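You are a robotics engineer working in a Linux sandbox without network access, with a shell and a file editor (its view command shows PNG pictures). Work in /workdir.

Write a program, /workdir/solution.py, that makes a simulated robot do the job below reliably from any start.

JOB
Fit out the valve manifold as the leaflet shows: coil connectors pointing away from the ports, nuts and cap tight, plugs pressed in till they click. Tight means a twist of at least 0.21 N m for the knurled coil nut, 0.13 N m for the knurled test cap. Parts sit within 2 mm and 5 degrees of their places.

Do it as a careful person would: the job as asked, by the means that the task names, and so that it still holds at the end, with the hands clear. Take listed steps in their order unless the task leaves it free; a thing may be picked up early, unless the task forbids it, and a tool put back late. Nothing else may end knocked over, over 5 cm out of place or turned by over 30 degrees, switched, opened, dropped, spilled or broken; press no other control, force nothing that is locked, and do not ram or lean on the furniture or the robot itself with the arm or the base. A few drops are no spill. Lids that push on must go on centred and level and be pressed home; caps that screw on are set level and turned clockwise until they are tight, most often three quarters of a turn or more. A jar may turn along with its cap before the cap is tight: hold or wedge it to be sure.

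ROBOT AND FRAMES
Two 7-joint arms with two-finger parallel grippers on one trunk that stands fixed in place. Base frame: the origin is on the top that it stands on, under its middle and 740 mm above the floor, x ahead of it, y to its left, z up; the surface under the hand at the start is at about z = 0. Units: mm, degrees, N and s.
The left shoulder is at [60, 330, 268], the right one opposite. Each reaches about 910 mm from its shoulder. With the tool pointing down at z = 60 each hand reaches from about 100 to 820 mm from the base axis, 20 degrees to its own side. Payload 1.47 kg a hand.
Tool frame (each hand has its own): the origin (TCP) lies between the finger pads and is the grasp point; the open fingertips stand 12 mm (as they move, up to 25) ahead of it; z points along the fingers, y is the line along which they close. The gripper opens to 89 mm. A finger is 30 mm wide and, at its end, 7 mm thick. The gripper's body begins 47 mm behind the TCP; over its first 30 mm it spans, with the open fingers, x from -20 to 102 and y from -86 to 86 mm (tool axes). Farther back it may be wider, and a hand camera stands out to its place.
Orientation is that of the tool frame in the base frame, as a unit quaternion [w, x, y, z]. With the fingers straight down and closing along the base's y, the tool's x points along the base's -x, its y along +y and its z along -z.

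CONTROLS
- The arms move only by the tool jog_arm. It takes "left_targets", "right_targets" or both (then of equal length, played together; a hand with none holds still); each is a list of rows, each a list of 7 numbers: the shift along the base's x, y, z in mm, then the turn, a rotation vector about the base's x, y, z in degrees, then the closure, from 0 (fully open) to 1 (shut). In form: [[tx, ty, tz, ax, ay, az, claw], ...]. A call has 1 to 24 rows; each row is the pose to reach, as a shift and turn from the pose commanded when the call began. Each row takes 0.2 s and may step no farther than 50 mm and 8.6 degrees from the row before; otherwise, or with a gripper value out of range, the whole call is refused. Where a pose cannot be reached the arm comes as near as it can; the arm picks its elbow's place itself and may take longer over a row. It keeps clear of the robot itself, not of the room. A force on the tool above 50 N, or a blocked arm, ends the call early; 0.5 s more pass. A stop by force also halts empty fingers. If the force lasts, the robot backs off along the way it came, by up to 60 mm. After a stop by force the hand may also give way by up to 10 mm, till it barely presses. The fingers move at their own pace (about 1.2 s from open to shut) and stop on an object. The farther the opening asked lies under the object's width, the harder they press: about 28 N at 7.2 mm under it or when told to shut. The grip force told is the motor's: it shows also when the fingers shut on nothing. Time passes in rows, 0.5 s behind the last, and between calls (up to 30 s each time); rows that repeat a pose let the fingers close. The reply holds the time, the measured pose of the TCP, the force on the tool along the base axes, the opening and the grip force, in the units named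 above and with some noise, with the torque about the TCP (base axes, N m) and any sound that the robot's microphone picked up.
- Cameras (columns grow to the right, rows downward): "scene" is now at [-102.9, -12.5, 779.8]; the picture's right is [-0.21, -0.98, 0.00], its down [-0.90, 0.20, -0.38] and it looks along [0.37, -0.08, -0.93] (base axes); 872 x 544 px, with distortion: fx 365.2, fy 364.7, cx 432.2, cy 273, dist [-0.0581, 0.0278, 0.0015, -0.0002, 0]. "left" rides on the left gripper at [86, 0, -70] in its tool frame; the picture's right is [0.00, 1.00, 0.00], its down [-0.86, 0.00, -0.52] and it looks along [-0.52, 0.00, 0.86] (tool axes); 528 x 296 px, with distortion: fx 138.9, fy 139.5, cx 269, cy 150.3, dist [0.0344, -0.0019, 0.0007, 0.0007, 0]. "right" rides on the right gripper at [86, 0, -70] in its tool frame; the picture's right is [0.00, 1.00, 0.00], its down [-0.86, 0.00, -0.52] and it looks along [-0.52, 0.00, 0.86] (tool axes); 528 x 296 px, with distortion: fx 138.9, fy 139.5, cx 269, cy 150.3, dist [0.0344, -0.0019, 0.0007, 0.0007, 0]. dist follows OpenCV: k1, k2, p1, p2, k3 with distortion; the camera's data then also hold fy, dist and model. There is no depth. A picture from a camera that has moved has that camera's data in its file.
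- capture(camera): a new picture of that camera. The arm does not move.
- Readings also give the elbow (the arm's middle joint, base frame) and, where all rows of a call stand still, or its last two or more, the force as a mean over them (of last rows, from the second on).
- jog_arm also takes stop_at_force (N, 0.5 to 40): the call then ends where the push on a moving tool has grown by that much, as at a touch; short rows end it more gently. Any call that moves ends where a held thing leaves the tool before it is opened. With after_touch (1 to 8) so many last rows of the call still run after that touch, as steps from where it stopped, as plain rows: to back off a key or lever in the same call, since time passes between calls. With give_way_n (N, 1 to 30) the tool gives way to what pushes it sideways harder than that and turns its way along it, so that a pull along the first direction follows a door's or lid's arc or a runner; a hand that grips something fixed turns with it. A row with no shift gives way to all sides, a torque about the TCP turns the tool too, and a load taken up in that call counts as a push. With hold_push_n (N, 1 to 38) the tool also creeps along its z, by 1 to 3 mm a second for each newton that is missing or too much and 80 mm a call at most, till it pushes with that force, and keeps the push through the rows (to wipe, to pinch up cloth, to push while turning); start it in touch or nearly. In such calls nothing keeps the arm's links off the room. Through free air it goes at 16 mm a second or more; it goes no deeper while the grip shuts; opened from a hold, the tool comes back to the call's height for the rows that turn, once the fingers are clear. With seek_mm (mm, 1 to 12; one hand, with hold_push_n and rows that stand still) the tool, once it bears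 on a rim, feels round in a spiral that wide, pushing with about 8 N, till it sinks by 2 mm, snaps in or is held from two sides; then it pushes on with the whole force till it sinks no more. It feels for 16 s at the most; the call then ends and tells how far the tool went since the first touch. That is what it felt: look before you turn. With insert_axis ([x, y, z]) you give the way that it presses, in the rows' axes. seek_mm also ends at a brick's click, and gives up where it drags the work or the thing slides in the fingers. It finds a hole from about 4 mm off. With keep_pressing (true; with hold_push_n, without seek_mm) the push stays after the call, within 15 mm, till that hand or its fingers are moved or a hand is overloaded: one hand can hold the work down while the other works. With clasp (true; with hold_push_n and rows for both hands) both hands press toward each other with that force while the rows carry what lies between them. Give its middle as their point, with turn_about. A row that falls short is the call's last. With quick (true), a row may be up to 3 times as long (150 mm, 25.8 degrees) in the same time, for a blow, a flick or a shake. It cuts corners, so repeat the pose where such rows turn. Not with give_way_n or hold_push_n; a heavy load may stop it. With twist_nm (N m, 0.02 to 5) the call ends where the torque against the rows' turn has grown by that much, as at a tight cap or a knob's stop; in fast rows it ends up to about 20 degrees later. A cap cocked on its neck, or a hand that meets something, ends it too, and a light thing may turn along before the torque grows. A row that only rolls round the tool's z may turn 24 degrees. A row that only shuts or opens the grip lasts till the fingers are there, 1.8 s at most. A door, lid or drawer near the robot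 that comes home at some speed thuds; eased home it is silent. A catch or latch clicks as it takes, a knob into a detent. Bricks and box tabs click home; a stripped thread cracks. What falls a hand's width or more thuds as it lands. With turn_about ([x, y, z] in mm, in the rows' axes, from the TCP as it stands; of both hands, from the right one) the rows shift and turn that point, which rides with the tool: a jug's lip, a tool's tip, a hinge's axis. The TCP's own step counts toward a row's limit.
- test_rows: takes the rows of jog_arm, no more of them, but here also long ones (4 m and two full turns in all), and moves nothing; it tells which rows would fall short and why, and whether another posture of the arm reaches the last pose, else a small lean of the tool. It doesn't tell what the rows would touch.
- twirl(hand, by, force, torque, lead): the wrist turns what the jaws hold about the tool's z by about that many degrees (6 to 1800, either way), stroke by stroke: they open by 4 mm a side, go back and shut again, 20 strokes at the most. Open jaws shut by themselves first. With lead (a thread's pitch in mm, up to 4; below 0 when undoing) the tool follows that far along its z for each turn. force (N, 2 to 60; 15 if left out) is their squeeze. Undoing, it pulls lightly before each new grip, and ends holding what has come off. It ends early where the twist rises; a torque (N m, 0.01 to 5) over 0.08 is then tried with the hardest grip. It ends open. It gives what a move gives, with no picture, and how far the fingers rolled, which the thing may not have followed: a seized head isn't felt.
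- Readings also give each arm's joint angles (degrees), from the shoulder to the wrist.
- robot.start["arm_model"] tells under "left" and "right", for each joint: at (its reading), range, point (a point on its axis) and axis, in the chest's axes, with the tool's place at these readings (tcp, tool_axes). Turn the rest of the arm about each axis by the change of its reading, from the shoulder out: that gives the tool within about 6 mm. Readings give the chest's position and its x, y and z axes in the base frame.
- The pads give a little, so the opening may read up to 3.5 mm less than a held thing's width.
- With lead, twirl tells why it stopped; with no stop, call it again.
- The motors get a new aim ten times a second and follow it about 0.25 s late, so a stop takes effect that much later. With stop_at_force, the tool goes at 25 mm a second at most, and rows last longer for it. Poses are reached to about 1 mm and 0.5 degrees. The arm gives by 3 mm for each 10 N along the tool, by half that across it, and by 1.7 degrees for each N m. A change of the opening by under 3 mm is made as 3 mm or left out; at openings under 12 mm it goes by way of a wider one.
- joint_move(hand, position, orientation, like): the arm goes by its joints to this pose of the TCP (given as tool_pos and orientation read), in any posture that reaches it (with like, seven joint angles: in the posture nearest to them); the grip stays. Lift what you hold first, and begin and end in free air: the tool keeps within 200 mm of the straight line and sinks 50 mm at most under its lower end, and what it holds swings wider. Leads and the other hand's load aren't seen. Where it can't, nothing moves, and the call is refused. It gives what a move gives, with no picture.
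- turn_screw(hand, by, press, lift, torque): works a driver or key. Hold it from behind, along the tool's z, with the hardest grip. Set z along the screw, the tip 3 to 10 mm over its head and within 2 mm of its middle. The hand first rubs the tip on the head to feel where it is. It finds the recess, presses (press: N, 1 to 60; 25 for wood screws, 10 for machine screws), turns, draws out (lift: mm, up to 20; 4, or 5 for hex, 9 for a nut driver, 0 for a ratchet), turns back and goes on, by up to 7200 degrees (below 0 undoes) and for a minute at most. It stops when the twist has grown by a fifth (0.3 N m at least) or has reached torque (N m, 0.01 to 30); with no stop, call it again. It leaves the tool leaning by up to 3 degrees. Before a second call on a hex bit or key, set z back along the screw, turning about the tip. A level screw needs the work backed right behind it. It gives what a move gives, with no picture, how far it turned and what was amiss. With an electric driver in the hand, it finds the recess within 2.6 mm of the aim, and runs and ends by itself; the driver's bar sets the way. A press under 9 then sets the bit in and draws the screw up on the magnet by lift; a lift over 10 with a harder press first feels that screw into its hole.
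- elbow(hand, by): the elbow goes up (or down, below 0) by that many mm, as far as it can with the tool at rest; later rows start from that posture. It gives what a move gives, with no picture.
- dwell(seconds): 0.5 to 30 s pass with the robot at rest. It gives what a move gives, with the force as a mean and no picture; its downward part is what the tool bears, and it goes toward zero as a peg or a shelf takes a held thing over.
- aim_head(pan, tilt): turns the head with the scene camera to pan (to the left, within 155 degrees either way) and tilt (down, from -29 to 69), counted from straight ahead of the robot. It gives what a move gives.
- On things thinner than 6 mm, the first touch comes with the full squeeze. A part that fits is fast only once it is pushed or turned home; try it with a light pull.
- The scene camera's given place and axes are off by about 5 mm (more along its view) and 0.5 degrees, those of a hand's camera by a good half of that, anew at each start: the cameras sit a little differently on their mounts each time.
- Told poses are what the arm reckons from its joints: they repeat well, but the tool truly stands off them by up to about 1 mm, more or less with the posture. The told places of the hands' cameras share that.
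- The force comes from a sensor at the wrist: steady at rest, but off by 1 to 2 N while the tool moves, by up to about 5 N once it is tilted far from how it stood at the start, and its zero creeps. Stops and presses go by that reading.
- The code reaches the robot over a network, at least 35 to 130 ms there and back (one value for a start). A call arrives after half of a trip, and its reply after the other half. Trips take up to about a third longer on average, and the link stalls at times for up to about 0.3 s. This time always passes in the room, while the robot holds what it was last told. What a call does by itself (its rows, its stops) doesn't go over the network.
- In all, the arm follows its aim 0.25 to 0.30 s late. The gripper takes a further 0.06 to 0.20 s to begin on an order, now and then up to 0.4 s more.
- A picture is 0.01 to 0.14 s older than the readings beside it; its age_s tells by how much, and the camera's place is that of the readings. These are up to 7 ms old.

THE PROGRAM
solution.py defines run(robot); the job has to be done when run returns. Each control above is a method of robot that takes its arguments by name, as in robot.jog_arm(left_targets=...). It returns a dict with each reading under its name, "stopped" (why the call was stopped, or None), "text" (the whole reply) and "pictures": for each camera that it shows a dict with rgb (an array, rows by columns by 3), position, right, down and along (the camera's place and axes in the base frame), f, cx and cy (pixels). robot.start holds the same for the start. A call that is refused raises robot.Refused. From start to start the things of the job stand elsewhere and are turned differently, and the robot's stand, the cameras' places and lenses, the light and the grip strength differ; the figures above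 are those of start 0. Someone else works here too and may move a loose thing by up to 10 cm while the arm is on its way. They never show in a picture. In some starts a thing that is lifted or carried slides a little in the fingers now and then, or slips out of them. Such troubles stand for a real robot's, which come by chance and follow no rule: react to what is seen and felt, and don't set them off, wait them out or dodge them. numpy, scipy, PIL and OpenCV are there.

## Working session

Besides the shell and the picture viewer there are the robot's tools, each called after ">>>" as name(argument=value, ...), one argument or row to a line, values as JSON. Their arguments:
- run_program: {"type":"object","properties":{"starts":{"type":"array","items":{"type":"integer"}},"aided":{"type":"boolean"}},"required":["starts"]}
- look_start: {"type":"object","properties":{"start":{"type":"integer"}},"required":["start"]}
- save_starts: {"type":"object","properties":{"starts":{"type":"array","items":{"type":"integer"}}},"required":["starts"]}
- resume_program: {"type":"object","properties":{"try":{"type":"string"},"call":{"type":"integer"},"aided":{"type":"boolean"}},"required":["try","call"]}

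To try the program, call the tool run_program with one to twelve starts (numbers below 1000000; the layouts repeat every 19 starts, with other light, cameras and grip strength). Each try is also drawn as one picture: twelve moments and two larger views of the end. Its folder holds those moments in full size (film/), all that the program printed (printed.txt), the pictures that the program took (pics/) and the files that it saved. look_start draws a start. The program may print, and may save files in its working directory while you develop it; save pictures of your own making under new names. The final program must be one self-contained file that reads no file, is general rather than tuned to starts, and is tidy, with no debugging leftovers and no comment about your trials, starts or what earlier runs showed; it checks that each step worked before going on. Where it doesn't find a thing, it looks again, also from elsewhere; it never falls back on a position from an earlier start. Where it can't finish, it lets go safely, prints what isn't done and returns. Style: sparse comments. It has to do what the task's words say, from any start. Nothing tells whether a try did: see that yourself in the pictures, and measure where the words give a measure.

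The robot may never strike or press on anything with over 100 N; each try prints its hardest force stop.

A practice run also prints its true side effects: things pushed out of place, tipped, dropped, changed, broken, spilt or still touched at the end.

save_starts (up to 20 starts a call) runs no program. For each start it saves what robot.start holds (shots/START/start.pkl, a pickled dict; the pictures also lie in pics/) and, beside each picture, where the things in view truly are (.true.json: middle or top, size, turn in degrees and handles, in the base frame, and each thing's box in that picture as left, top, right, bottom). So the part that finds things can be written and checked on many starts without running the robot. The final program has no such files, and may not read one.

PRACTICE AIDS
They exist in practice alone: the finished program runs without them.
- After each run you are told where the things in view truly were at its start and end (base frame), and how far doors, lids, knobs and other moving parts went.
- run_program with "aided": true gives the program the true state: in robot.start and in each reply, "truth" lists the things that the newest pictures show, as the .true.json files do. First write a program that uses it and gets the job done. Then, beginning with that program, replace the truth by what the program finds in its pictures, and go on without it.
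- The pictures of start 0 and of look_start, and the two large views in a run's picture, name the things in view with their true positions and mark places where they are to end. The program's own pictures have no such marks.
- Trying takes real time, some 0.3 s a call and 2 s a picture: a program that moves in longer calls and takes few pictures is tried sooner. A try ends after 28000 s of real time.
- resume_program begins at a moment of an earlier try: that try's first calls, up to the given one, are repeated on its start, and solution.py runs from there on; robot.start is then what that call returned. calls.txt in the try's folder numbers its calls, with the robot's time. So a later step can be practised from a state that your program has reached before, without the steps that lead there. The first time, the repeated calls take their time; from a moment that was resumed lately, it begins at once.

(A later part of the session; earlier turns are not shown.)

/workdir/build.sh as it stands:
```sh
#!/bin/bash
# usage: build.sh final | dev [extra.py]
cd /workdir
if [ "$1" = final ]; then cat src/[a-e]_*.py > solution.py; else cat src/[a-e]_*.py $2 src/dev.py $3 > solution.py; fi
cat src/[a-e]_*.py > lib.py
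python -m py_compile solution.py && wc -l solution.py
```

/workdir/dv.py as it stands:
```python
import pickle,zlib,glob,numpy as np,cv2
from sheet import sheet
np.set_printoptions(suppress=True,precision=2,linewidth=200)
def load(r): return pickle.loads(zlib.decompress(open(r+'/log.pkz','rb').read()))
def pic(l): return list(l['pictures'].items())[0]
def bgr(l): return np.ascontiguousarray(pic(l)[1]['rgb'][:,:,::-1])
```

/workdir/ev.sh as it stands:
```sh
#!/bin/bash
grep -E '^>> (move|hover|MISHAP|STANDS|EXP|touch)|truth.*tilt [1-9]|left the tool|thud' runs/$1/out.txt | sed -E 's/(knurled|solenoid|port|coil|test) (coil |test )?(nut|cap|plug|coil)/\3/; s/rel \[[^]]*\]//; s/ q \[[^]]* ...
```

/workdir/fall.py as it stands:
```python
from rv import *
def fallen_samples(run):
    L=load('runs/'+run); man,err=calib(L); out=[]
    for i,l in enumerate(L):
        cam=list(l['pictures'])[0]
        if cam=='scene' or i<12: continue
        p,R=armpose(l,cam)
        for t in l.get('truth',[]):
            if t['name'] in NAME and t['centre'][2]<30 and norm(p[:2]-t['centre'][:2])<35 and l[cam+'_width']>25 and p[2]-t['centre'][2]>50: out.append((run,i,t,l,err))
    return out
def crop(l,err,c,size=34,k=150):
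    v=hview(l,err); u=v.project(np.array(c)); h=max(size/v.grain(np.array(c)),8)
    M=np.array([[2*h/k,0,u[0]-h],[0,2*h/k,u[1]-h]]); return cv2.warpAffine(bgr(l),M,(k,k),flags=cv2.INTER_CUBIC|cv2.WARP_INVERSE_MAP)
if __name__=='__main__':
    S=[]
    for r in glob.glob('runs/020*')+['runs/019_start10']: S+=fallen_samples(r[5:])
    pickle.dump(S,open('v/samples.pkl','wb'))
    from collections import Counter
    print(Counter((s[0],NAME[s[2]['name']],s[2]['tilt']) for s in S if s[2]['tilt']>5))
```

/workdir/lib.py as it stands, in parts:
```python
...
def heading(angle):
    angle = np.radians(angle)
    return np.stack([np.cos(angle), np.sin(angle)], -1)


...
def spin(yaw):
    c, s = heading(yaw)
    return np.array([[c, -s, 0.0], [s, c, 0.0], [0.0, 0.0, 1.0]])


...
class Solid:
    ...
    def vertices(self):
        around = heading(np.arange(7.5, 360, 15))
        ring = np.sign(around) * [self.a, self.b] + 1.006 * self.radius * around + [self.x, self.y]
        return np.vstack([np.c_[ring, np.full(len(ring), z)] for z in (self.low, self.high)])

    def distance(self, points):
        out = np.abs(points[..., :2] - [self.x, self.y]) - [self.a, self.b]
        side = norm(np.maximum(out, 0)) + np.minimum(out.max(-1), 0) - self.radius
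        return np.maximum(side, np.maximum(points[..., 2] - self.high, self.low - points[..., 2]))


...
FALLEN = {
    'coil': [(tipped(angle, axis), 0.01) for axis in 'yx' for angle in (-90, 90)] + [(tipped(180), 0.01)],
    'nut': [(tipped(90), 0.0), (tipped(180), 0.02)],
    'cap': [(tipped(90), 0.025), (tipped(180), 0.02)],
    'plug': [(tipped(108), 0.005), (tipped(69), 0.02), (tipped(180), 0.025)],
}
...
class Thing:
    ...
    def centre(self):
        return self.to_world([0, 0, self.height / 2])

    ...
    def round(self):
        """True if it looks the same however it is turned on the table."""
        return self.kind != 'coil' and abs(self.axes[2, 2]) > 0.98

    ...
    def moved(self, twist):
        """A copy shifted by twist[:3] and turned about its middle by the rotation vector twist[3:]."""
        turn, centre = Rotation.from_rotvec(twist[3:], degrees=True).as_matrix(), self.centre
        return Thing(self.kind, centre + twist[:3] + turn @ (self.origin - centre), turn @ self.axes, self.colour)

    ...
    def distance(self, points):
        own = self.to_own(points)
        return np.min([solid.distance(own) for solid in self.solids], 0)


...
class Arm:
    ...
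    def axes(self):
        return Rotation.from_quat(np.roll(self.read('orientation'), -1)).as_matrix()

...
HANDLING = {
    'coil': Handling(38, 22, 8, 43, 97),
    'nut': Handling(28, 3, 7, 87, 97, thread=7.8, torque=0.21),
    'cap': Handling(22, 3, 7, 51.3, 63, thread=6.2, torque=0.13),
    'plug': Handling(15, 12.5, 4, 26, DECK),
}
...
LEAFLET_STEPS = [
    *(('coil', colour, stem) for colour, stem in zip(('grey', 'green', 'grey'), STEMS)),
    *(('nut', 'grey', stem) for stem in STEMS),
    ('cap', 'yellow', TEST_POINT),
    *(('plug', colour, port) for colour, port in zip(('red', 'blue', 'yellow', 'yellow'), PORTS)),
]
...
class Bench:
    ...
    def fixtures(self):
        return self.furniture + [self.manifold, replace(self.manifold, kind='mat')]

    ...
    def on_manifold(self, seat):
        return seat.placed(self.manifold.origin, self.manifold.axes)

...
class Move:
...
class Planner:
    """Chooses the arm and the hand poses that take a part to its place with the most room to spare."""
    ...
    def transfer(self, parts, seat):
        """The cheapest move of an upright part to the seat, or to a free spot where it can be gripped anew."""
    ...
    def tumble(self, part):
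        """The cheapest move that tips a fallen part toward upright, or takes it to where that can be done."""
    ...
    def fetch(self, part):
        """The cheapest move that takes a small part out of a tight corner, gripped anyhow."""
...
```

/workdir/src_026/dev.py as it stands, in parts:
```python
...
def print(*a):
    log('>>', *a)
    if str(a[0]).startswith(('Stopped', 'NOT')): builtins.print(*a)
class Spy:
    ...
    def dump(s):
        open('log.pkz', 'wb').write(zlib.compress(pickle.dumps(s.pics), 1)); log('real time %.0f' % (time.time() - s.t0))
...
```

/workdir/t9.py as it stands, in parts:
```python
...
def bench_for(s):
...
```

View /workdir/runs/032_start50/film.png

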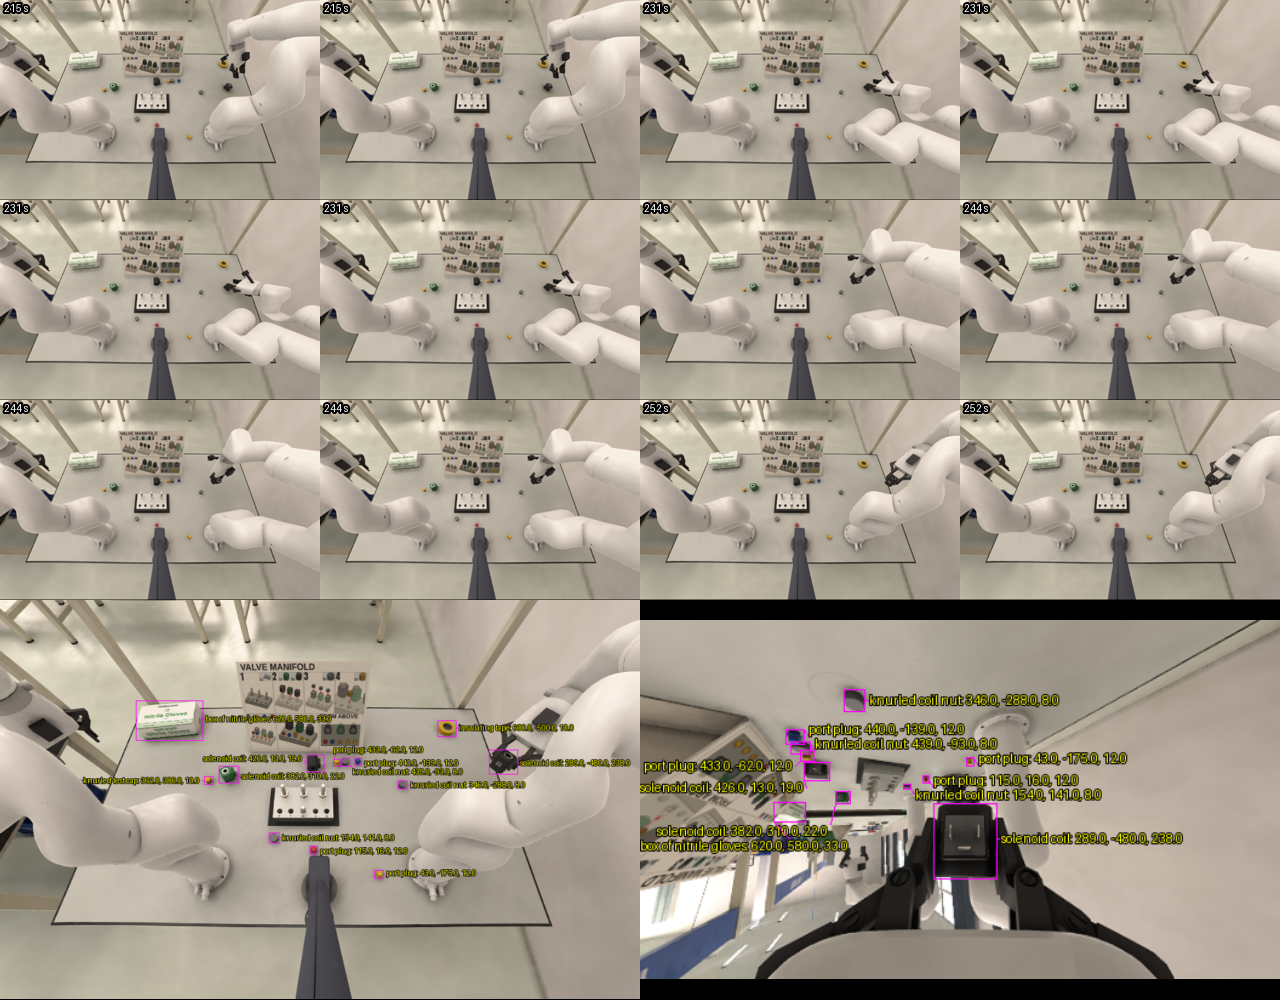

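```bash
cd /workdir && cat t35.py; cat t44.py; cat rv.py | head -60; sed -n '581,640p' runs/027_start50/out.txt | sed -E 's/ q \[[^]]*\]//' | cut -c1-190
```

```text
from fall import *
import inspect
r=sys.argv[1]; L=load('runs/'+r); man,err=calib(L); kind=sys.argv[2]; c=np.array(list(map(float,sys.argv[3].split(','))))
src=inspect.getsource(lib.appraise).replace("    areas = basis","    model=np.zeros_like(rgb); model[window]=basis@colours; DBG.append((rgb*window[...,None],model,colours))\n    areas = basis"); lib.DBG=[]; exec(src,lib.__dict__)
fur=[Thing('mast',np.zeros(3)),Thing('column',np.array([60.,330,0])),Thing('column',np.array([60.,-330,0])),man,replace(man,kind="mat")]; rows=[]
for i in map(int,sys.argv[4:]):
    l=L[i]; v=hview(l,err,fur); lib.DBG.clear(); th=Thing(kind,c*1.); g=rate(v,fit(v,th)); ims=[crop(l,err,th.centre,40,200)]
    u=v.project(th.centre); h=max(40/v.grain(th.centre),8); M=np.array([[2*h/200,0,u[0]-h],[0,2*h/200,u[1]-h]]); b=cv2.warpAffine(v.blocked,M,(200,200),flags=cv2.WARP_INVERSE_MAP); im=ims[0].copy(); im[b>0]=im[b>0]*np.array([1,.7,.7])
    for q in (v.project(outline(v,g)[0])-u+h)*100/h: cv2.circle(im,tuple(q.round().astype(int).tolist()),0,(0,0,255),-1)
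    ims.append(im); print(i,g.score,g.origin)
    for im in (lib.DBG[-1][:2] if lib.DBG else [np.zeros((9,9,3))]*2): ims.append(cv2.resize(np.clip(170*np.maximum(im,0)**.6,0,255).astype(np.uint8)[...,::-1],(200,200),interpolation=cv2.INTER_CUBIC))
    rows.append(np.hstack(ims))
cv2.imwrite('v/a.png',np.vstack(rows))
from fall import *
L=load('runs/'+sys.argv[1]); man,err=calib(L); leaf=find_leaflet(mkview(L[0],'scene')); print(leaf.origin,leaf.yaw,leaf.score); ims=[]
fur=[Thing('mast',np.zeros(3)),Thing('column',np.array([60.,330,0])),Thing('column',np.array([60.,-330,0])),leaf,man,replace(man,kind='mat')]
for i in map(int,sys.argv[2:]):
    l=L[i]; v=hview(l,err,fur); im=bgr(l).copy(); im[v.blocked>0]=im[v.blocked>0]*np.array([1,.7,.7]); ims.append(im)
ims+=[0*ims[0]]*(len(ims)%2)
cv2.imwrite('v/a.png',np.vstack([np.hstack(ims[i:i+2]) for i in range(0,len(ims),2)]))
from tv import *
import re
def armpose(l,cam):
    return np.array(l[cam+'_tool_pos']),Rot.from_quat(np.roll(l[cam+'_orientation'],-1)).as_matrix()
def hview(l,err,things=()):
    cam=list(l['pictures'])[0]; p,R=armpose(l,cam); hs=hand_solids(l[cam+'_width'])
    return View(l['pictures'][cam],err[cam],[p+h@R.T for h in hs[:1]+hs[3:]]+[h for t in things for h in t.hulls()])
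def calib(L):
    k=next(i for i,l in enumerate(L) if "scene" not in l["pictures"])
    v=mkview(L[0],'scene'); m0=fit_manifold([v],find_manifold(v,range(0,360,4)))[0]; err={}; Z={'left':np.zeros(6),'right':np.zeros(6)}
    for cam,ls in (('left',L[k:k+5]),('right',L[k+5:k+10])):
        m,err[cam]=fit_manifold([hview(l,Z) for l in ls],m0,7,True)
    return m,err
def near_things(l,man):
    cam=list(l['pictures'])[0]
    return [t for t in truth_things(l['truth']) if t.origin[2]>10]
#409 jog l t993 [319.6, 269.8, 267.5] yaw 166.9 tilt 0.2 F [0.3, -0.3, 0.0] Mz 0.01 w 34.9    
#410 jog l t996 [319.9, 640.0, 249.6] yaw -129.9 tilt -0.2 F [0.3, -0.1, -0.3] Mz 0.01 w 34.9    
#411 jog r t999 [149.8, -690.2, 280.5] yaw 104.2 tilt 0.2 F [0.3, -0.6, 0.0] Mz -0.01 w 34.9    
#412 capture right pic 90
   loose bluepl(441,-137)0.71 greynu(438,-91)0.56 redpl(115,18)0.81 yellca(363,387)0.80 yellpl(43,-172)0.72 yellpl(432,-60)0.67
#413 jog r t1002 [329.9, -479.0, 279.6] yaw 150.9 tilt 0.0 F [0.0, -0.8, -0.2] Mz -0.01 w 34.9    
#414 capture right pic 91
   loose bluepl(441,-137)0.71 greynu(438,-91)0.56 redpl(115,18)0.81 yellca(363,387)0.80 yellpl(43,-172)0.72 yellpl(432,-60)0.67
#415 jog r t1006 [380.0, -150.1, 279.9] yaw 149.1 tilt 0.0 F [0.3, -1.0, 0.4] Mz -0.01 w 34.9    
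#416 capture right pic 92
   loose bluepl(441,-137)0.71 redpl(115,18)0.81 yellca(363,387)0.80 yellpl(43,-172)0.72 yellpl(432,-60)0.67 greynu(440,-90)0.56
#417 jog r t1010 [230.5, -0.9, 280.2] yaw -117.1 tilt -0.2 F [0.4, -0.7, 0.1] Mz -0.01 w 34.9    
#418 capture right pic 93
   loose bluepl(441,-137)0.71 redpl(115,18)0.81 yellca(363,387)0.80 yellpl(43,-172)0.72 yellpl(432,-60)0.67 greynu(439,-91)0.70
#419 test r every row is in reach
#420 test r every row is in reach
#421 jog r t1015 [230.4, -0.8, 280.2] yaw -117.1 tilt -0.2 F [0.29, -0.51, 0.27] Mz 0.0 w 43.7    
#422 jog r t1018 [440.2, -91.3, 175.1] yaw -77.9 tilt 0.1 F [0.3, -0.5, 0.3] Mz -0.01 w 43.7    
#423 capture right pic 94
   truth knurled coil nut [439.0, -93.0, 8.0] rel [  -1.2   -1.7 -167.1] yaw 176.0 tilt 0 [0.0, 16.0]
   loose redpl(115,18)0.81 yellca(363,387)0.80 yellpl(43,-172)0.72 bluepl(441,-138)0.80 yellpl(434,-62)0.57
>> MISHAP the part is not where it was seen
#424 capture right pic 95
   truth knurled coil nut [439.0, -93.0, 8.0] rel [  -1.2   -1.7 -167.1] yaw 176.0 tilt 0 [0.0, 16.0]
   loose redpl(115,18)0.81 yellca(363,387)0.80 yellpl(43,-172)0.72 bluepl(441,-138)0.80 yellpl(434,-62)0.56
#425 jog r t1022 [359.6, -365.7, 213.1] yaw -151.9 tilt 0.1 F [0.3, -0.4, 0.3] Mz -0.01 w 43.7    
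#426 jog r t1025 [319.3, -640.4, 250.0] yaw 129.9 tilt 0.0 F [0.2, -0.5, 0.5] Mz -0.01 w 43.7    
#427 head {'pan': 0, 'tilt': 64}
#428 capture scene pic 96
   loose redpl(115,18)0.81 yellca(363,387)0.80 bluepl(441,-138)0.80 yellpl(434,-62)0.56 yellpl(42,-176)0.69 greynu(441,-93)0.41
#429 jog l t1030 [150.0, 689.5, 279.7] yaw -104.3 tilt 0.1 F [0.1, -0.3, 0.1] Mz 0.01 w 34.9    
#430 capture left pic 97
   loose redpl(115,18)0.81 yellca(363,387)0.80 bluepl(441,-138)0.80 yellpl(434,-62)0.56 yellpl(42,-176)0.69 greynu(441,-93)0.41
#431 jog l t1034 [329.9, 479.8, 279.7] yaw -150.7 tilt 0.1 F [0.2, -0.5, -0.2] Mz 0.01 w 34.9    
#432 capture left pic 98
   loose redpl(115,18)0.81 bluepl(441,-138)0.80 yellpl(434,-62)0.56 yellpl(42,-176)0.69 greynu(441,-93)0.41 yellca(361,387)0.80
#433 jog l t1037 [379.8, 149.8, 280.6] yaw -149.5 tilt -0.1 F [0.1, 0.0, 0.1] Mz 0.01 w 34.9    
#434 capture left pic 99
   loose redpl(115,18)0.81 bluepl(441,-138)0.80 yellpl(434,-62)0.56 yellpl(42,-176)0.69 yellca(363,387)0.80
#435 jog l t1041 [230.5, 1.0, 280.1] yaw 117.2 tilt -0.1 F [0.0, -0.1, -0.1] Mz 0.0 w 34.9    
#436 capture left pic 100
   loose redpl(115,18)0.81 bluepl(441,-138)0.80 yellca(363,387)0.80 yellpl(44,-172)0.72 yellpl(432,-62)0.58
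#437 jog l t1045 [319.6, 270.4, 267.1] yaw 167.3 tilt -0.0 F [0.1, -0.4, 0.2] Mz 0.02 w 34.9    
#438 jog l t1048 [319.6, 640.1, 250.0] yaw -129.9 tilt 0.0 F [0.4, -0.7, 0.1] Mz 0.02 w 34.9    
#439 jog r t1050 [150.0, -688.8, 280.1] yaw 103.9 tilt 0.2 F [0.1, -0.5, 0.3] Mz -0.01 w 43.7    
#440 capture right pic 101
   loose redpl(115,18)0.81 bluepl(441,-138)0.80 yellca(363,387)0.80 yellpl(44,-172)0.72 yellpl(432,-62)0.58
#441 jog r t1054 [330.5, -480.6, 280.0] yaw 150.8 tilt -0.1 F [0.2, -0.7, 0.5] Mz -0.01 w 43.7    
#442 capture right pic 102
   loose redpl(115,18)0.81 bluepl(441,-138)0.80 yellca(363,387)0.80 yellpl(44,-172)0.72 yellpl(432,-62)0.58 greynu(441,-88)0.36
#443 jog r t1057 [379.4, -149.5, 279.7] yaw 149.5 tilt -0.3 F [0.1, -0.7, 0.3] Mz -0.01 w 43.7    
#444 capture right pic 103
   loose redpl(115,18)0.81 yellca(363,387)0.80 yellpl(44,-172)0.72 yellpl(432,-62)0.58 bluepl(442,-138)0.71 greynu(441,-91)0.35
#445 jog r t1061 [230.0, -0.9, 280.2] yaw -117.3 tilt 0.4 F [0.1, -0.6, 0.6] Mz -0.01 w 43.7    
#446 capture right pic 104
   loose redpl(115,18)0.81 yellca(363,387)0.80 yellpl(44,-172)0.72 yellpl(432,-62)0.58 bluepl(441,-137)0.80 greynu(440,-91)0.43
#447 jog r t1065 [320.5, -270.1, 267.7] yaw -166.9 tilt 0.2 F [0.0, -0.6, 0.2] Mz -0.02 w 43.7    
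#448 jog r t1068 [320.2, -639.6, 249.9] yaw 130.1 tilt -0.1 F [0.5, -0.1, 0.3] Mz -0.01 w 43.7    
#449 head {'pan': 0, 'tilt': 64}
#450 capture scene pic 105
```

```bash
cd /workdir && python t35.py 027_start50 nut 439,-93,0 92 93 94 95
```

```text
92 0.5639430780639343 [440.98 -90.93   0.  ]
93 0.7052237727568911 [439.97 -91.53   0.  ]
94 0.6270627668032747 [440.5  -92.73   0.  ]
95 0.6413171283945981 [440.4  -92.87   0.  ]
```

View /workdir/v/a.png

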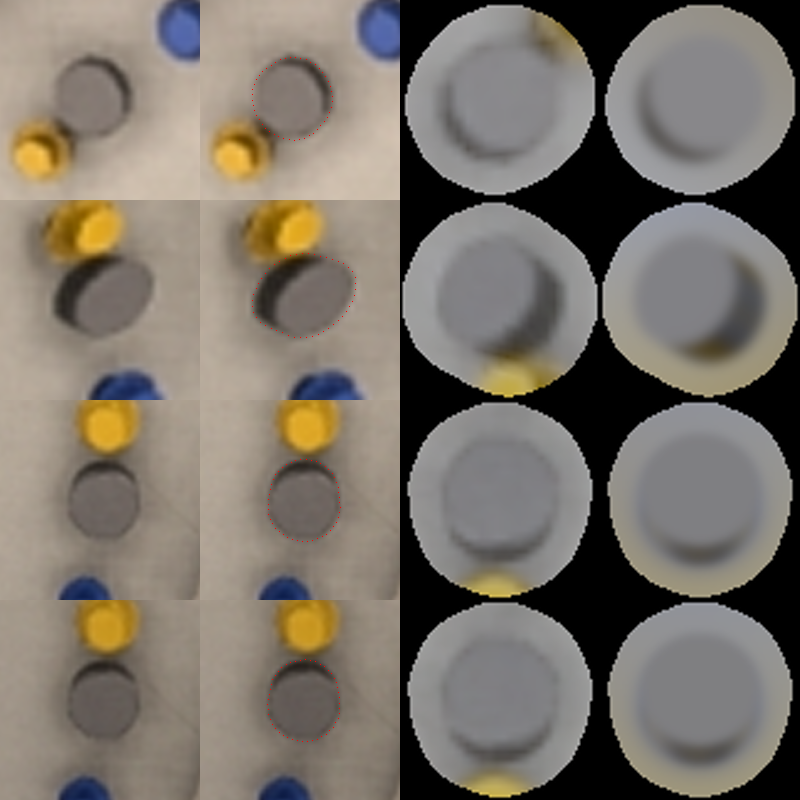

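```bash
cd /workdir && ./ev.sh 027_start48 140 | head -24; echo; ./ev.sh 027_start46 140 | tail -n +14 | head -60; echo; ./ev.sh 027_start39 140 | tail -n +8 | head -30
```

```text
move coil grey right 0.01 [397.4 192.2 46.1 152.8 0 ] [292.9 11.5 89.1 123.9 0 ] 0 True 
hover coil grey 0.80 [397.6 192 22 ] up=[0 0 1.] yaw 30 [0.2 -0.1 0 ]
EXP slip row 3
MISHAP the part slipped out of the fingers
move coil grey right 0.01 [397.8 192.8 46.1 153.7 0 ] [292.9 11.5 89.1 123.9 0 ] 0 True 
hover coil grey 0.80 [397.5 192.5 22 ] up=[0 0 1.] yaw 30 [-0.4 -0.4 0 ]
touch [-0.4 -0 0 ]
move coil green right 1.99 [32.1 105.8 46.1 139.7 0 ] [292.1 -50.4 89.1 309.9 0 ] 0 True 
hover coil green 0.80 [31.9 105.4 22 ] up=[0 0 1.] yaw -127 [-0.2 -0.3 0 ]
#75 jog r t160 [75.1, 105.4, 175.3] yaw -132.4 tilt 0.1 F [-0.1, -0.2, 0.1] Mz -0.01 w 0 stopped in row 5 (right hand): the held thing left 
MISHAP the part slipped out of the fingers
 truth coil [94, 72, 19] yaw -87 tilt 90 [0, 38]
MISHAP the part is not where it was seen
 truth coil [94, 72, 19] yaw -87 tilt 90 [0, 38]
MISHAP the part is not where it was seen
 truth coil [94, 72, 19] yaw -87 tilt 90 [0, 38]
MISHAP the part is not where it was seen
 truth coil [94, 72, 19] yaw -87 tilt 90 [0, 38]
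MISHAP no coil was found that a hand can take
 truth coil [94, 72, 19] yaw -87 tilt 90 [0, 38]
MISHAP the part is not where it was seen
 truth coil [94, 72, 19] yaw -87 tilt 90 [0, 38]
MISHAP no coil was found that a hand can take
 truth coil [94, 72, 19] yaw -87 tilt 90 [0, 38]

EXP slip row 11
#80 jog r t174 [290.8, -37.8, 175] yaw 179.5 tilt 0.1 F [0.1, -0.1, -0.1] Mz -0.01 w 46.8 thud 
MISHAP the part slipped out of the fingers
move coil grey right 1.1 [233.4 -314.4 48.7 225.3 -12 ] [287.6 -37.1 91.7 307.6 -12 ] 0 True 
MISHAP the part lies otherwise than it seemed
move coil grey right 1.1 [234.3 -318.8 48.7 136.4 -12 ] [287.6 -37.1 91.7 307.6 -12 ] 0 True 
hover coil grey 0.81 [231.3 -317 22 ] up=[0 0 1.] yaw -222 [-0.4 -0.3 0 ]
EXP slip row 4
#104 jog r t229 [320.6, -300.6, 174.9] yaw 152.2 tilt -12.4 F [-0.2, 0.4, 0] Mz 0.02 w 46.8 thud 
MISHAP the part slipped out of the fingers
 truth coil [359, -120, 29] yaw 80 tilt 90 [0, 57]
move coil grey right 1.41 [373.1 -123.1 35.9 144.1 -30 ] [380.5 316.1 27.5 208.5 60 ] 0 False up=[-0 0 -1.] yaw -182
 truth coil [359, -120, 29] yaw 80 tilt 90 [0, 57]
hover coil grey 0.69 [365.1 -122.8 22 ] up=[-0 0 -1.] yaw -182 [0 0 0.]
move coil grey left 0.08 [379.9 333.2 46.1 91.4 0 ] [290.8 -37.1 89.1 237.5 0 ] 0 True 
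hover coil grey 0.80 [379.5 333.8 22 ] up=[0 0 1.] yaw -88 [-0.4 0.6 0 ]
#145 jog l t331 [357.5, 191.9, 174.4] yaw 122.2 tilt -0.3 F [0.1, -0.1, -0.4] Mz -0.01 w 11.5 thud stopped in row 9 (left hand): the held th
MISHAP the part slipped out of the fingers
move coil grey left 0.04 [364.9 242.8 46.1 124.5 0 ] [290.8 -37.1 89.1 237.5 0 ] 0 True 
hover coil grey 0.79 [364.9 242.6 22 ] up=[0 0 1.] yaw -71 [0 -0.1 0 ]
 truth coil [301, -37, 129] yaw -90 tilt 2 [106, 152]
touch [0.7 0 3.6]
move coil green left 1.01 [254.2 306.1 46.1 231.5 0 ] [289.8 -100 89.1 61.6 0 ] 0 True 
hover coil green 0.80 [254.7 306.7 22 ] up=[0 0 1.] yaw -135 [0.5 0.6 0 ]
 truth coil [298, -100, 126] yaw -91 tilt 5 [102, 150]
touch [-0.4 -0.2 60.6]
 truth coil [390, -424, 22] yaw 41 tilt 180 [0, 44]
move coil grey right 0.01 [389.8 -423.8 34.7 146.4 -38 ] [367.4 90.7 29.2 122.8 52 ] 0 False up=[-0 0 -1.] yaw -230
 truth coil [390, -424, 22] yaw 41 tilt 180 [0, 44]
hover coil grey 0.78 [383.8 -417.1 22 ] up=[-0 0 -1.] yaw -231 [0.3 -0.9 0 ]
 truth coil [380, 89, 29] yaw 87 tilt 90 [0, 57]
move coil grey left 0 [366.5 90 28.9 214.7 52 ] [308.8 205.6 34.7 180 -38 ] 0 False up=[1 0 0.] yaw -3
 truth coil [380, 89, 29] yaw 87 tilt 90 [0, 57]
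MISHAP the part lies otherwise than it seemed
 truth coil [380, 89, 29] yaw 87 tilt 90 [0, 57]
move coil grey left 4 [378.5 89.2 35 213.9 0 ] [220 150 35 180 0.] 0 False up=[1 0 0.] yaw -183
 truth coil [380, 89, 29] yaw 87 tilt 90 [0, 57]
hover coil grey 0.78 [379 89.2 19 ] up=[1 0 0.] yaw -183 [0.5 -0 0 ]
 truth coil [220, 149, 29] yaw 42 tilt 90 [0, 57]
move coil grey left 0.04 [224 143.6 32.9 180.2 -30 ] [334.9 103 30 151 60 ] 0 False up=[1 0 0.] yaw -229
 truth coil [220, 149, 29] yaw 42 tilt 90 [0, 57]
hover coil grey 0.83 [218.5 149.9 19 ] up=[1 0 0.] yaw -229 [-0.2 0.3 0 ]
EXP slip row 7
#255 jog l t588 [325.7, 130, 174.9] yaw 133.5 tilt -10.8 F [-0.4, 0, -0.3] Mz -0.01 w 46.8 thud 
MISHAP the part slipped out of the fingers
 truth coil [120, 238, 22] yaw 40 tilt 180 [0, 44]
move coil grey left 0.38 [118.3 238.1 34.7 186.9 -38 ] [369.9 97.6 29.2 180 52 ] 0 False up=[-0 0 -1.] yaw -231
 truth coil [120, 238, 22] yaw 40 tilt 180 [0, 44]
hover coil grey 0.79 [112 245.8 22 ] up=[-0 0 -1.] yaw -231 [0 0 0.]
 truth coil [380, 89, 29] yaw 53 tilt 90 [0, 57]
move coil grey left 0.78 [384.9 84.7 32.9 179.4 -30 ] [368.9 98.3 30 180 60 ] 0 False up=[1 0 0.] yaw -218
 truth coil [380, 89, 29] yaw 53 tilt 90 [0, 57]
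hover coil grey 0.83 [377.9 90.6 19 ] up=[1 0 0.] yaw -218 [-0.7 1 0 ]
#292 jog l t684 [384.4, 86.6, 174.3] yaw 142 tilt -29.7 F [-1.1, -0.2, -0.2] Mz -0.06 w 0 stopped in row 5 (left hand): the held thing left 
MISHAP the part slipped out of the fingers
 truth coil [340, 27, 19] yaw -124 tilt 90 [0, 38]
move coil grey left 1.33 [351.7 30.6 32.9 193.1 -30 ] [334.9 103 30 151 60 ] 0 False up=[1 0 0.] yaw -213
 truth coil [340, 27, 19] yaw -124 tilt 90 [0, 38]
MISHAP the part lies otherwise than it seemed
 truth coil [340, 27, 19] yaw -124 tilt 90 [0, 38]

 truth coil [299, -50, 133] yaw -90 tilt 1 [111, 155]
touch [0.6 -0.2 52.3]
move coil grey left 0.24 [435.6 -130.5 46.1 121.4 0 ] [292 -113.2 89.1 62.1 0 ] 0 True 
hover coil grey 0.79 [435.7 -130.3 22 ] up=[0 0 1.] yaw 71 [0.1 0.1 0 ]
EXP slip row 7
#99 jog l t199 [346.8, -118.6, 175.2] yaw 25 tilt -0.1 F [0.4, -0.1, 0.7] Mz 0.01 w 46.7 thud 
MISHAP the part slipped out of the fingers
 truth coil [265, -226, 19] yaw -62 tilt 90 [0, 38]
move coil grey right 0.04 [265.1 -226.8 31.1 92.9 -38 ] [331.2 -398.4 29.2 238.1 52 ] 0 False up=[0 1 0.] yaw -60
 truth coil [265, -226, 19] yaw -62 tilt 90 [0, 38]
hover coil grey 0.80 [264.8 -220.3 19 ] up=[0 1 0.] yaw -74 [4.4 -1.8 0 ]
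 truth coil [340, -390, 29] yaw -136 tilt 90 [0, 57]
move coil grey right 0.9 [334.9 -386 32.9 325.2 -30 ] [211.9 -431.3 30 268.3 60 ] 0 False up=[1 0 0.] yaw -46
 truth coil [340, -390, 29] yaw -136 tilt 90 [0, 57]
hover coil grey 0.83 [339.9 -390.6 19 ] up=[1 0 0.] yaw -46 [-0.5 1.2 0 ]
move coil grey right 1.54 [223.4 -417.1 49.1 82.3 15 ] [287.9 -113.2 92.1 136.1 15 ] 0 True 
hover coil grey 0.78 [220.5 -420.6 22 ] up=[0 0 1.] yaw -125 [-0.5 -0.2 0 ]
EXP slip row 5
#153 jog r t326 [319.8, -380.2, 175.6] yaw 79.1 tilt 15.5 F [0.1, -0.1, -0.4] Mz -0.01 w 46.7 thud 
MISHAP the part slipped out of the fingers
MISHAP the part is not where it was seen
MISHAP no coil was found that a hand can take
```

```bash
cd /workdir && cat t9.py; cat t33.py; cat tv.py | head -50
```

```text
# offline planner check on true layouts
from tv import *
class FakeRobot:
    def __init__(s,st): s.start=st
def bench_for(s):
    st=pickle.load(open(f'shots/{s}/start.pkl','rb')); T={}
    for c in ('scene','left','right'):
        for t in json.load(open(f'shots/{s}/pics/000_{c}.true.json'))['things']: T[(t['name'],tuple(t['centre']))]=t
    T=list(T.values()); b=Bench(FakeRobot(st))
    m=[t for t in T if t['name']=='valve manifold'][0]; b.manifold=Thing('manifold',np.r_[m['centre'][:2],0])
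    t=[t for t in T if t['name']=='leaflet'][0]; ax=spin(t['yaw']+90)
    b.furniture+=[Thing('leaflet',np.r_[t['centre'][:2],0]-96*ax[:,0],Rot.from_euler('ZY',[t['yaw']+90,27],degrees=True).as_matrix())]
    b.loose=truth_things(T)
    for a in b.arms: a.parked=True
    return b
def show(m): return '%s%s%s%d/%d>%d/%d%s:%.1f'%('' if m.home else '*',m.part.kind[:2],m.arm.side[0].upper(),m.pick[4],m.pick[3],m.place[4],m.place[3],'~%d'%m.stroke if m.stroke else '',m.cost)
def after(m):
    t=m.part.relative(*m.arm.frame(m.pick)).placed(*m.arm.frame(m.place)); return t.moved(np.r_[0,0,-t.lowest,0,0,0])
if __name__=='__main__':
  for s in map(int,sys.argv[1:]):
    b=bench_for(s); P=Planner(b); out=[]; t0=time.time()
    for kind,colour,xy in LEAFLET_STEPS:
        seat=Thing(kind,np.r_[xy,HANDLING[kind].seat],colour=colour).placed(b.manifold.origin,b.manifold.axes)
        parts=[p for p in b.loose if p.kind==kind]
        if not parts: out.append('none'); b.filled.append(seat.relative(b.manifold.origin,b.manifold.axes)); continue
        parts=parts[:1]
        for k in range(3):
            m=P.transfer(parts,seat)
            if np.isinf(m.cost): out.append('FAIL %s %s'%(kind,parts[0].origin[:2])); b.loose.remove(parts[0]); break
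            for a in b.arms: a.parked=a is not m.arm
            if m.cost>1.7 or not m.home: out.append(show(m))
            b.loose.remove(m.part)
            if m.home: break
            parts=[after(m)]; b.loose+=parts
        b.filled.append(seat.relative(b.manifold.origin,b.manifold.axes))
    print(s,' '.join(out),'%.0fs'%(time.time()-t0),flush=True)
# regression of find_parts on logged views
from rv import *
import multiprocessing as mp
from collections import Counter
if len(sys.argv)>2:
    src=open(sys.argv[2]).read(); exec(src[:src.index('class Arm')])
def one(r):
    L=load(r); man,err=calib(L); leaf=find_leaflet(mkview(L[0],'scene')); out=[]
    fur=[Thing('mast',np.zeros(3)),Thing('column',np.array([60.,330,0])),Thing('column',np.array([60.,-330,0])),replace(leaf,origin=leaf.to_world([0,0,16])),man,replace(man,kind='mat')]
    pick=[i for i,l in enumerate(L) if i==1 or (i>11 and 'scene' not in l['pictures'] and l[list(l['pictures'])[0]+'_width']>29 and armpose(l,list(l['pictures'])[0])[0][2]>170)][:int(sys.argv[1])]
    for i in pick:
        l=L[i]; cam=list(l['pictures'])[0]; T=[t for t in l['truth'] if t['name'] in NAME]
        if any(t['tilt']>3 or t['centre'][2]>110 for t in T): continue
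        T=truth_things(T); fitted=[t for t in T if t.origin[2]>10]
        v=mkview(l,'scene',man) if cam=='scene' else hview(l,err,fur+fitted)
        F=[f for f in find_parts(v,list(HANDLING),()) if all(t.distance(f.centre)>6 for t in fur) and -70<f.centre[0]<560]
        for t in T:
            if t in fitted or not(v.open_at(v.project(t.centre)) and v.covers(t.centre)): continue
            f=min(F,key=lambda f:norm(f.centre-t.centre),default=None); g='scene' if cam=='scene' else 'near' if v.grain(t.centre)<2.0 else 'far'
            res='miss' if f is None or norm(f.centre-t.centre)>22 else 'kind' if f.kind!=t.kind else 'yaw' if t.kind=='coil' and abs(wrap(f.yaw-t.yaw))>20 else 'ok'
            out.append((g,t.kind,res,0 if res=='miss' else f.score,r[5:]+':%d'%i))
        out+=[('any',f.kind,'false',f.score,r[5:]+':%d(%d,%d)'%(i,*f.centre[:2])) for f in F if all(norm(f.centre-t.centre)>22 for t in T)]
    return out
if __name__=='__main__':
    R=sum(mp.Pool(2).map(one,glob.glob('runs/020*')+glob.glob('runs/022*'),1),[])
    for key in sorted({r[:2] for r in R}):
        Q=[r for r in R if r[:2]==key]; ok=[r[3] for r in Q if r[2] in('ok','false')]
        print(*key,dict(Counter(r[2] for r in Q)),np.round(100*np.percentile(ok,[0,10,50,90])).astype(int),*([r[4]+r[2] for r in Q if r[2]!='ok'][:12] if key[0]=='near' else []))
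from dv import *
import lib,json,sys,time
from lib import *
from scipy.spatial.transform import Rotation as Rot
NAME={'solenoid coil':'coil','knurled coil nut':'nut','knurled test cap':'cap','port plug':'plug'}
def truth_things(T):
    out=[]
    for t in T:
        if t['name'] in NAME:
            k=NAME[t['name']]; o=np.array([*t['centre'][:2],t['foot_top_z'][0]]); ax=spin(t['yaw']+90)
            if k=='coil': o=o-9.5*ax[:,0]
            out.append(Thing(k,o,ax))
    return out
def robot_screens():
    return [cylinder(78,0,12,60,y).vertices() for y in(330,-330)]+[cylinder(52,z,z+100,60,y).vertices() for y in(330,-330) for z in (0,100,200)]+[cylinder(52,0,50).vertices(),Solid(5,0,30,22,0,0,330).vertices()]
def mkview(l,cam,man=None,err=np.zeros(6)):
    sc=robot_screens()+(man.hulls()+replace(man,kind='mat').hulls() if man else [])
    if cam!='scene':
        R=Rot.from_quat(np.roll(l[cam+'_orientation'],-1)).as_matrix(); p=np.array(l[cam+'_tool_pos'])
        hs=hand_solids(l[cam+'_width']); sc+=[p+h@R.T for h in hs[:1]+hs[3:]]
    return View(l['pictures'][cam],err,sc)
def draw(v,things,k=2,box=None):
    im=np.ascontiguousarray(v.picture['rgb'][:,:,::-1]).copy(); im[v.blocked>0]=im[v.blocked>0]*np.array([1,.8,.8])
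    im=cv2.resize(im,None,fx=k,fy=k,interpolation=cv2.INTER_CUBIC)
    for t in things:
        for u in v.project(outline(v,t)[0]): cv2.circle(im,tuple(np.round(u*k+(k-1)/2).astype(int).tolist()),0,(0,0,255),-1)
        u=v.project(t.centre)*k; cv2.putText(im,'%s%s%.2f'%(t.colour[:4],t.kind[:2],t.score),(int(u[0])+12,int(u[1])),0,.4,(255,0,0))
    return im
def compare(F,T,tag,v):
    s=[]
    for t in T:
        f=min(F,key=lambda f:norm(f.origin-t.origin),default=None)
        if f is None or norm(f.origin-t.origin)>22: s.append('MISS %s(%d,%d)%s'%(t.kind,*t.origin[:2],'' if v.open_at(v.project(t.centre)) else 'hid'))
        else: s.append('%s%s%s:%.2f'%('' if f.kind==t.kind else 'WRONG',f.colour[:4],f.kind[:2],f.score)+('/%d'%wrap(f.yaw-t.yaw) if t.kind=='coil' else ''))
    for f in F:
        if all(norm(f.origin-t.origin)>22 for t in T): s.append('FALSE %s %s(%d,%d):%.2f'%(f.colour,f.kind,*f.origin[:2],f.score))
    print(tag,' '.join(s))
if __name__=='__main__':
    for s in range(19):
        st=pickle.load(open(f'shots/{s}/start.pkl','rb')); T=json.load(open(f'shots/{s}/pics/000_scene.true.json'))['things']
        t=time.time(); v=mkview(st,'scene'); m=find_manifold(v,range(0,360,4)); t1=time.time()
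        m2,_=fit_manifold([v],m,False); t2=time.time()
        v=mkview(st,'scene',m2); F=find_parts(v)
        tm=[t for t in T if t['name']=='valve manifold'][0]['centre']
        compare(F,truth_things(T),'%d man %.2f %s %.0f fit %s %.1f n%d t%.1f %.1f %.1f\n  '%(s,m.score,m.origin[:2]-tm[:2],m.yaw,m2.origin[:2]-tm[:2],m2.yaw,m2.score,t1-t,t2-t1,time.time()-t2),v)
        if s==0: cv2.imwrite('v/a.png',draw(v,F))
```

```bash
cd /workdir && cat > t53.py <<'EOF'
# Monte Carlo: can the planner take a fallen part?
from t9 import *
import multiprocessing as mp
from collections import Counter
def sample(b,kind,rng):
    while True:
        ax=spin(rng.uniform(0,360))@([np.eye(3)]+[a for a,_ in FALLEN[kind]])[rng.integers(len(FALLEN[kind])+1)]
        p=Thing(kind,np.zeros(3),ax); p=p.moved(np.r_[rng.uniform(-30,480),rng.uniform(-480,480),-p.lowest,0,0,0])
        pts=lambda p: np.vstack([s.vertices() for s in p.solids])@p.axes.T+p.origin
        obst=[t for t in b.fixtures+b.fitted if t.kind!='mat']
        gap=lambda p: min(t.distance(pts(p)).min() for t in obst)
        if gap(p)<1 or p.centre[0]>480: continue
        if rng.random()<0.5:
            d=np.r_[heading(rng.uniform(0,360)),0,0,0,0]
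            for _ in range(40):
                q=p.moved(3*d)
                if gap(q)<1: break
                p=q
        if not(-80<p.centre[0]<480): continue
        if replace(b.manifold,kind='mat').distance(p.centre*[1,1,0])<=0: p=p.moved(np.r_[0,0,3,0,0,0])
        return p
def one(a):
    s,kind,n=a; b=bench_for(s); P=Planner(b); b.loose=[]; out=[]; rng=np.random.default_rng(s)
    k={'coil':2,'nut':4,'cap':6,'plug':8}[kind]
    b.filled=[Thing(k,np.r_[xy,HANDLING[k].seat],colour=c) for k,c,xy in LEAFLET_STEPS[:k]]
    seat=b.on_manifold(Thing(kind,np.r_[LEAFLET_STEPS[k][2],HANDLING[kind].seat]))
    for _ in range(n):
        p=sample(b,kind,rng); b.loose=[p]; tag='T'; t0=time.time()
        m=P.transfer([p],seat) if p.upright else P.tumble(p)
        if np.isinf(m.cost): m=P.fetch(p) if kind!='coil' or 'opening' in Move.__dataclass_fields__ else m; tag='F'
        near=min(b.fixtures[:-1],key=lambda t:t.distance(p.centre))
        out.append((kind,tag if np.isfinite(m.cost) else 'FAIL',near.kind,round(float(near.distance(p.centre))),p.centre.round().astype(int).tolist()[:2],s,p))
    return out
if __name__=='__main__':
    R=sum(mp.Pool(2).map(one,[(s,k,int(sys.argv[1])) for k in sys.argv[2:] for s in (5,8,6,13)],1),[])
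    for k in sys.argv[2:]:
        Q=[r for r in R if r[0]==k]; print(k,dict(Counter(r[1] for r in Q)))
        for r in sorted(r[2:6] for r in Q if r[1]=='FAIL'): print('  ',*r,end=';')
        print()
    pickle.dump([r for r in R if r[1]!='T'],open('v/hard.pkl','wb'))
EOF
./build.sh final; time python t53.py 40 coil nut plug
```

```text
1494 solution.py
coil {'T': 143, 'FAIL': 17}
   column 27 [108, -251] 5;   column 31 [66, 235] 6;   column 35 [-24, -390] 13;   column 36 [5, -415] 5;   column 39 [-29, 394] 13;   column 40 [115, -420] 13;   leaflet 40 [454, 304] 13;   manifold 4 [232, -49] 5;   manifold 11 [288, 144] 13;   manifold 23 [288, 408] 6;   manifold 26 [189, 359] 13;   manifold 27 [183, 98] 5;   manifold 27 [183, 237] 13;   manifold 27 [250, 422] 6;   mast 33 [62, 53] 13;   mast 43 [91, 13] 13;   mast 65 [131, -5] 5;
nut {'T': 146, 'F': 8, 'FAIL': 6}
   column 17 [-11, -372] 5;   manifold 16 [194, 313] 13;   manifold 17 [337, 34] 5;   mast 15 [29, -57] 13;   mast 15 [57, 29] 13;   mast 18 [60, -30] 8;
plug {'T': 146, 'FAIL': 6, 'F': 8}
   column 14 [-10, -369] 5;   column 17 [-10, -372] 13;   manifold 16 [194, 340] 13;   mast 13 [61, -11] 8;   mast 15 [57, -29] 8;   mast 16 [48, -45] 5;
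real	7m29.985s
user	14m20.291s
sys	0m7.900s
```

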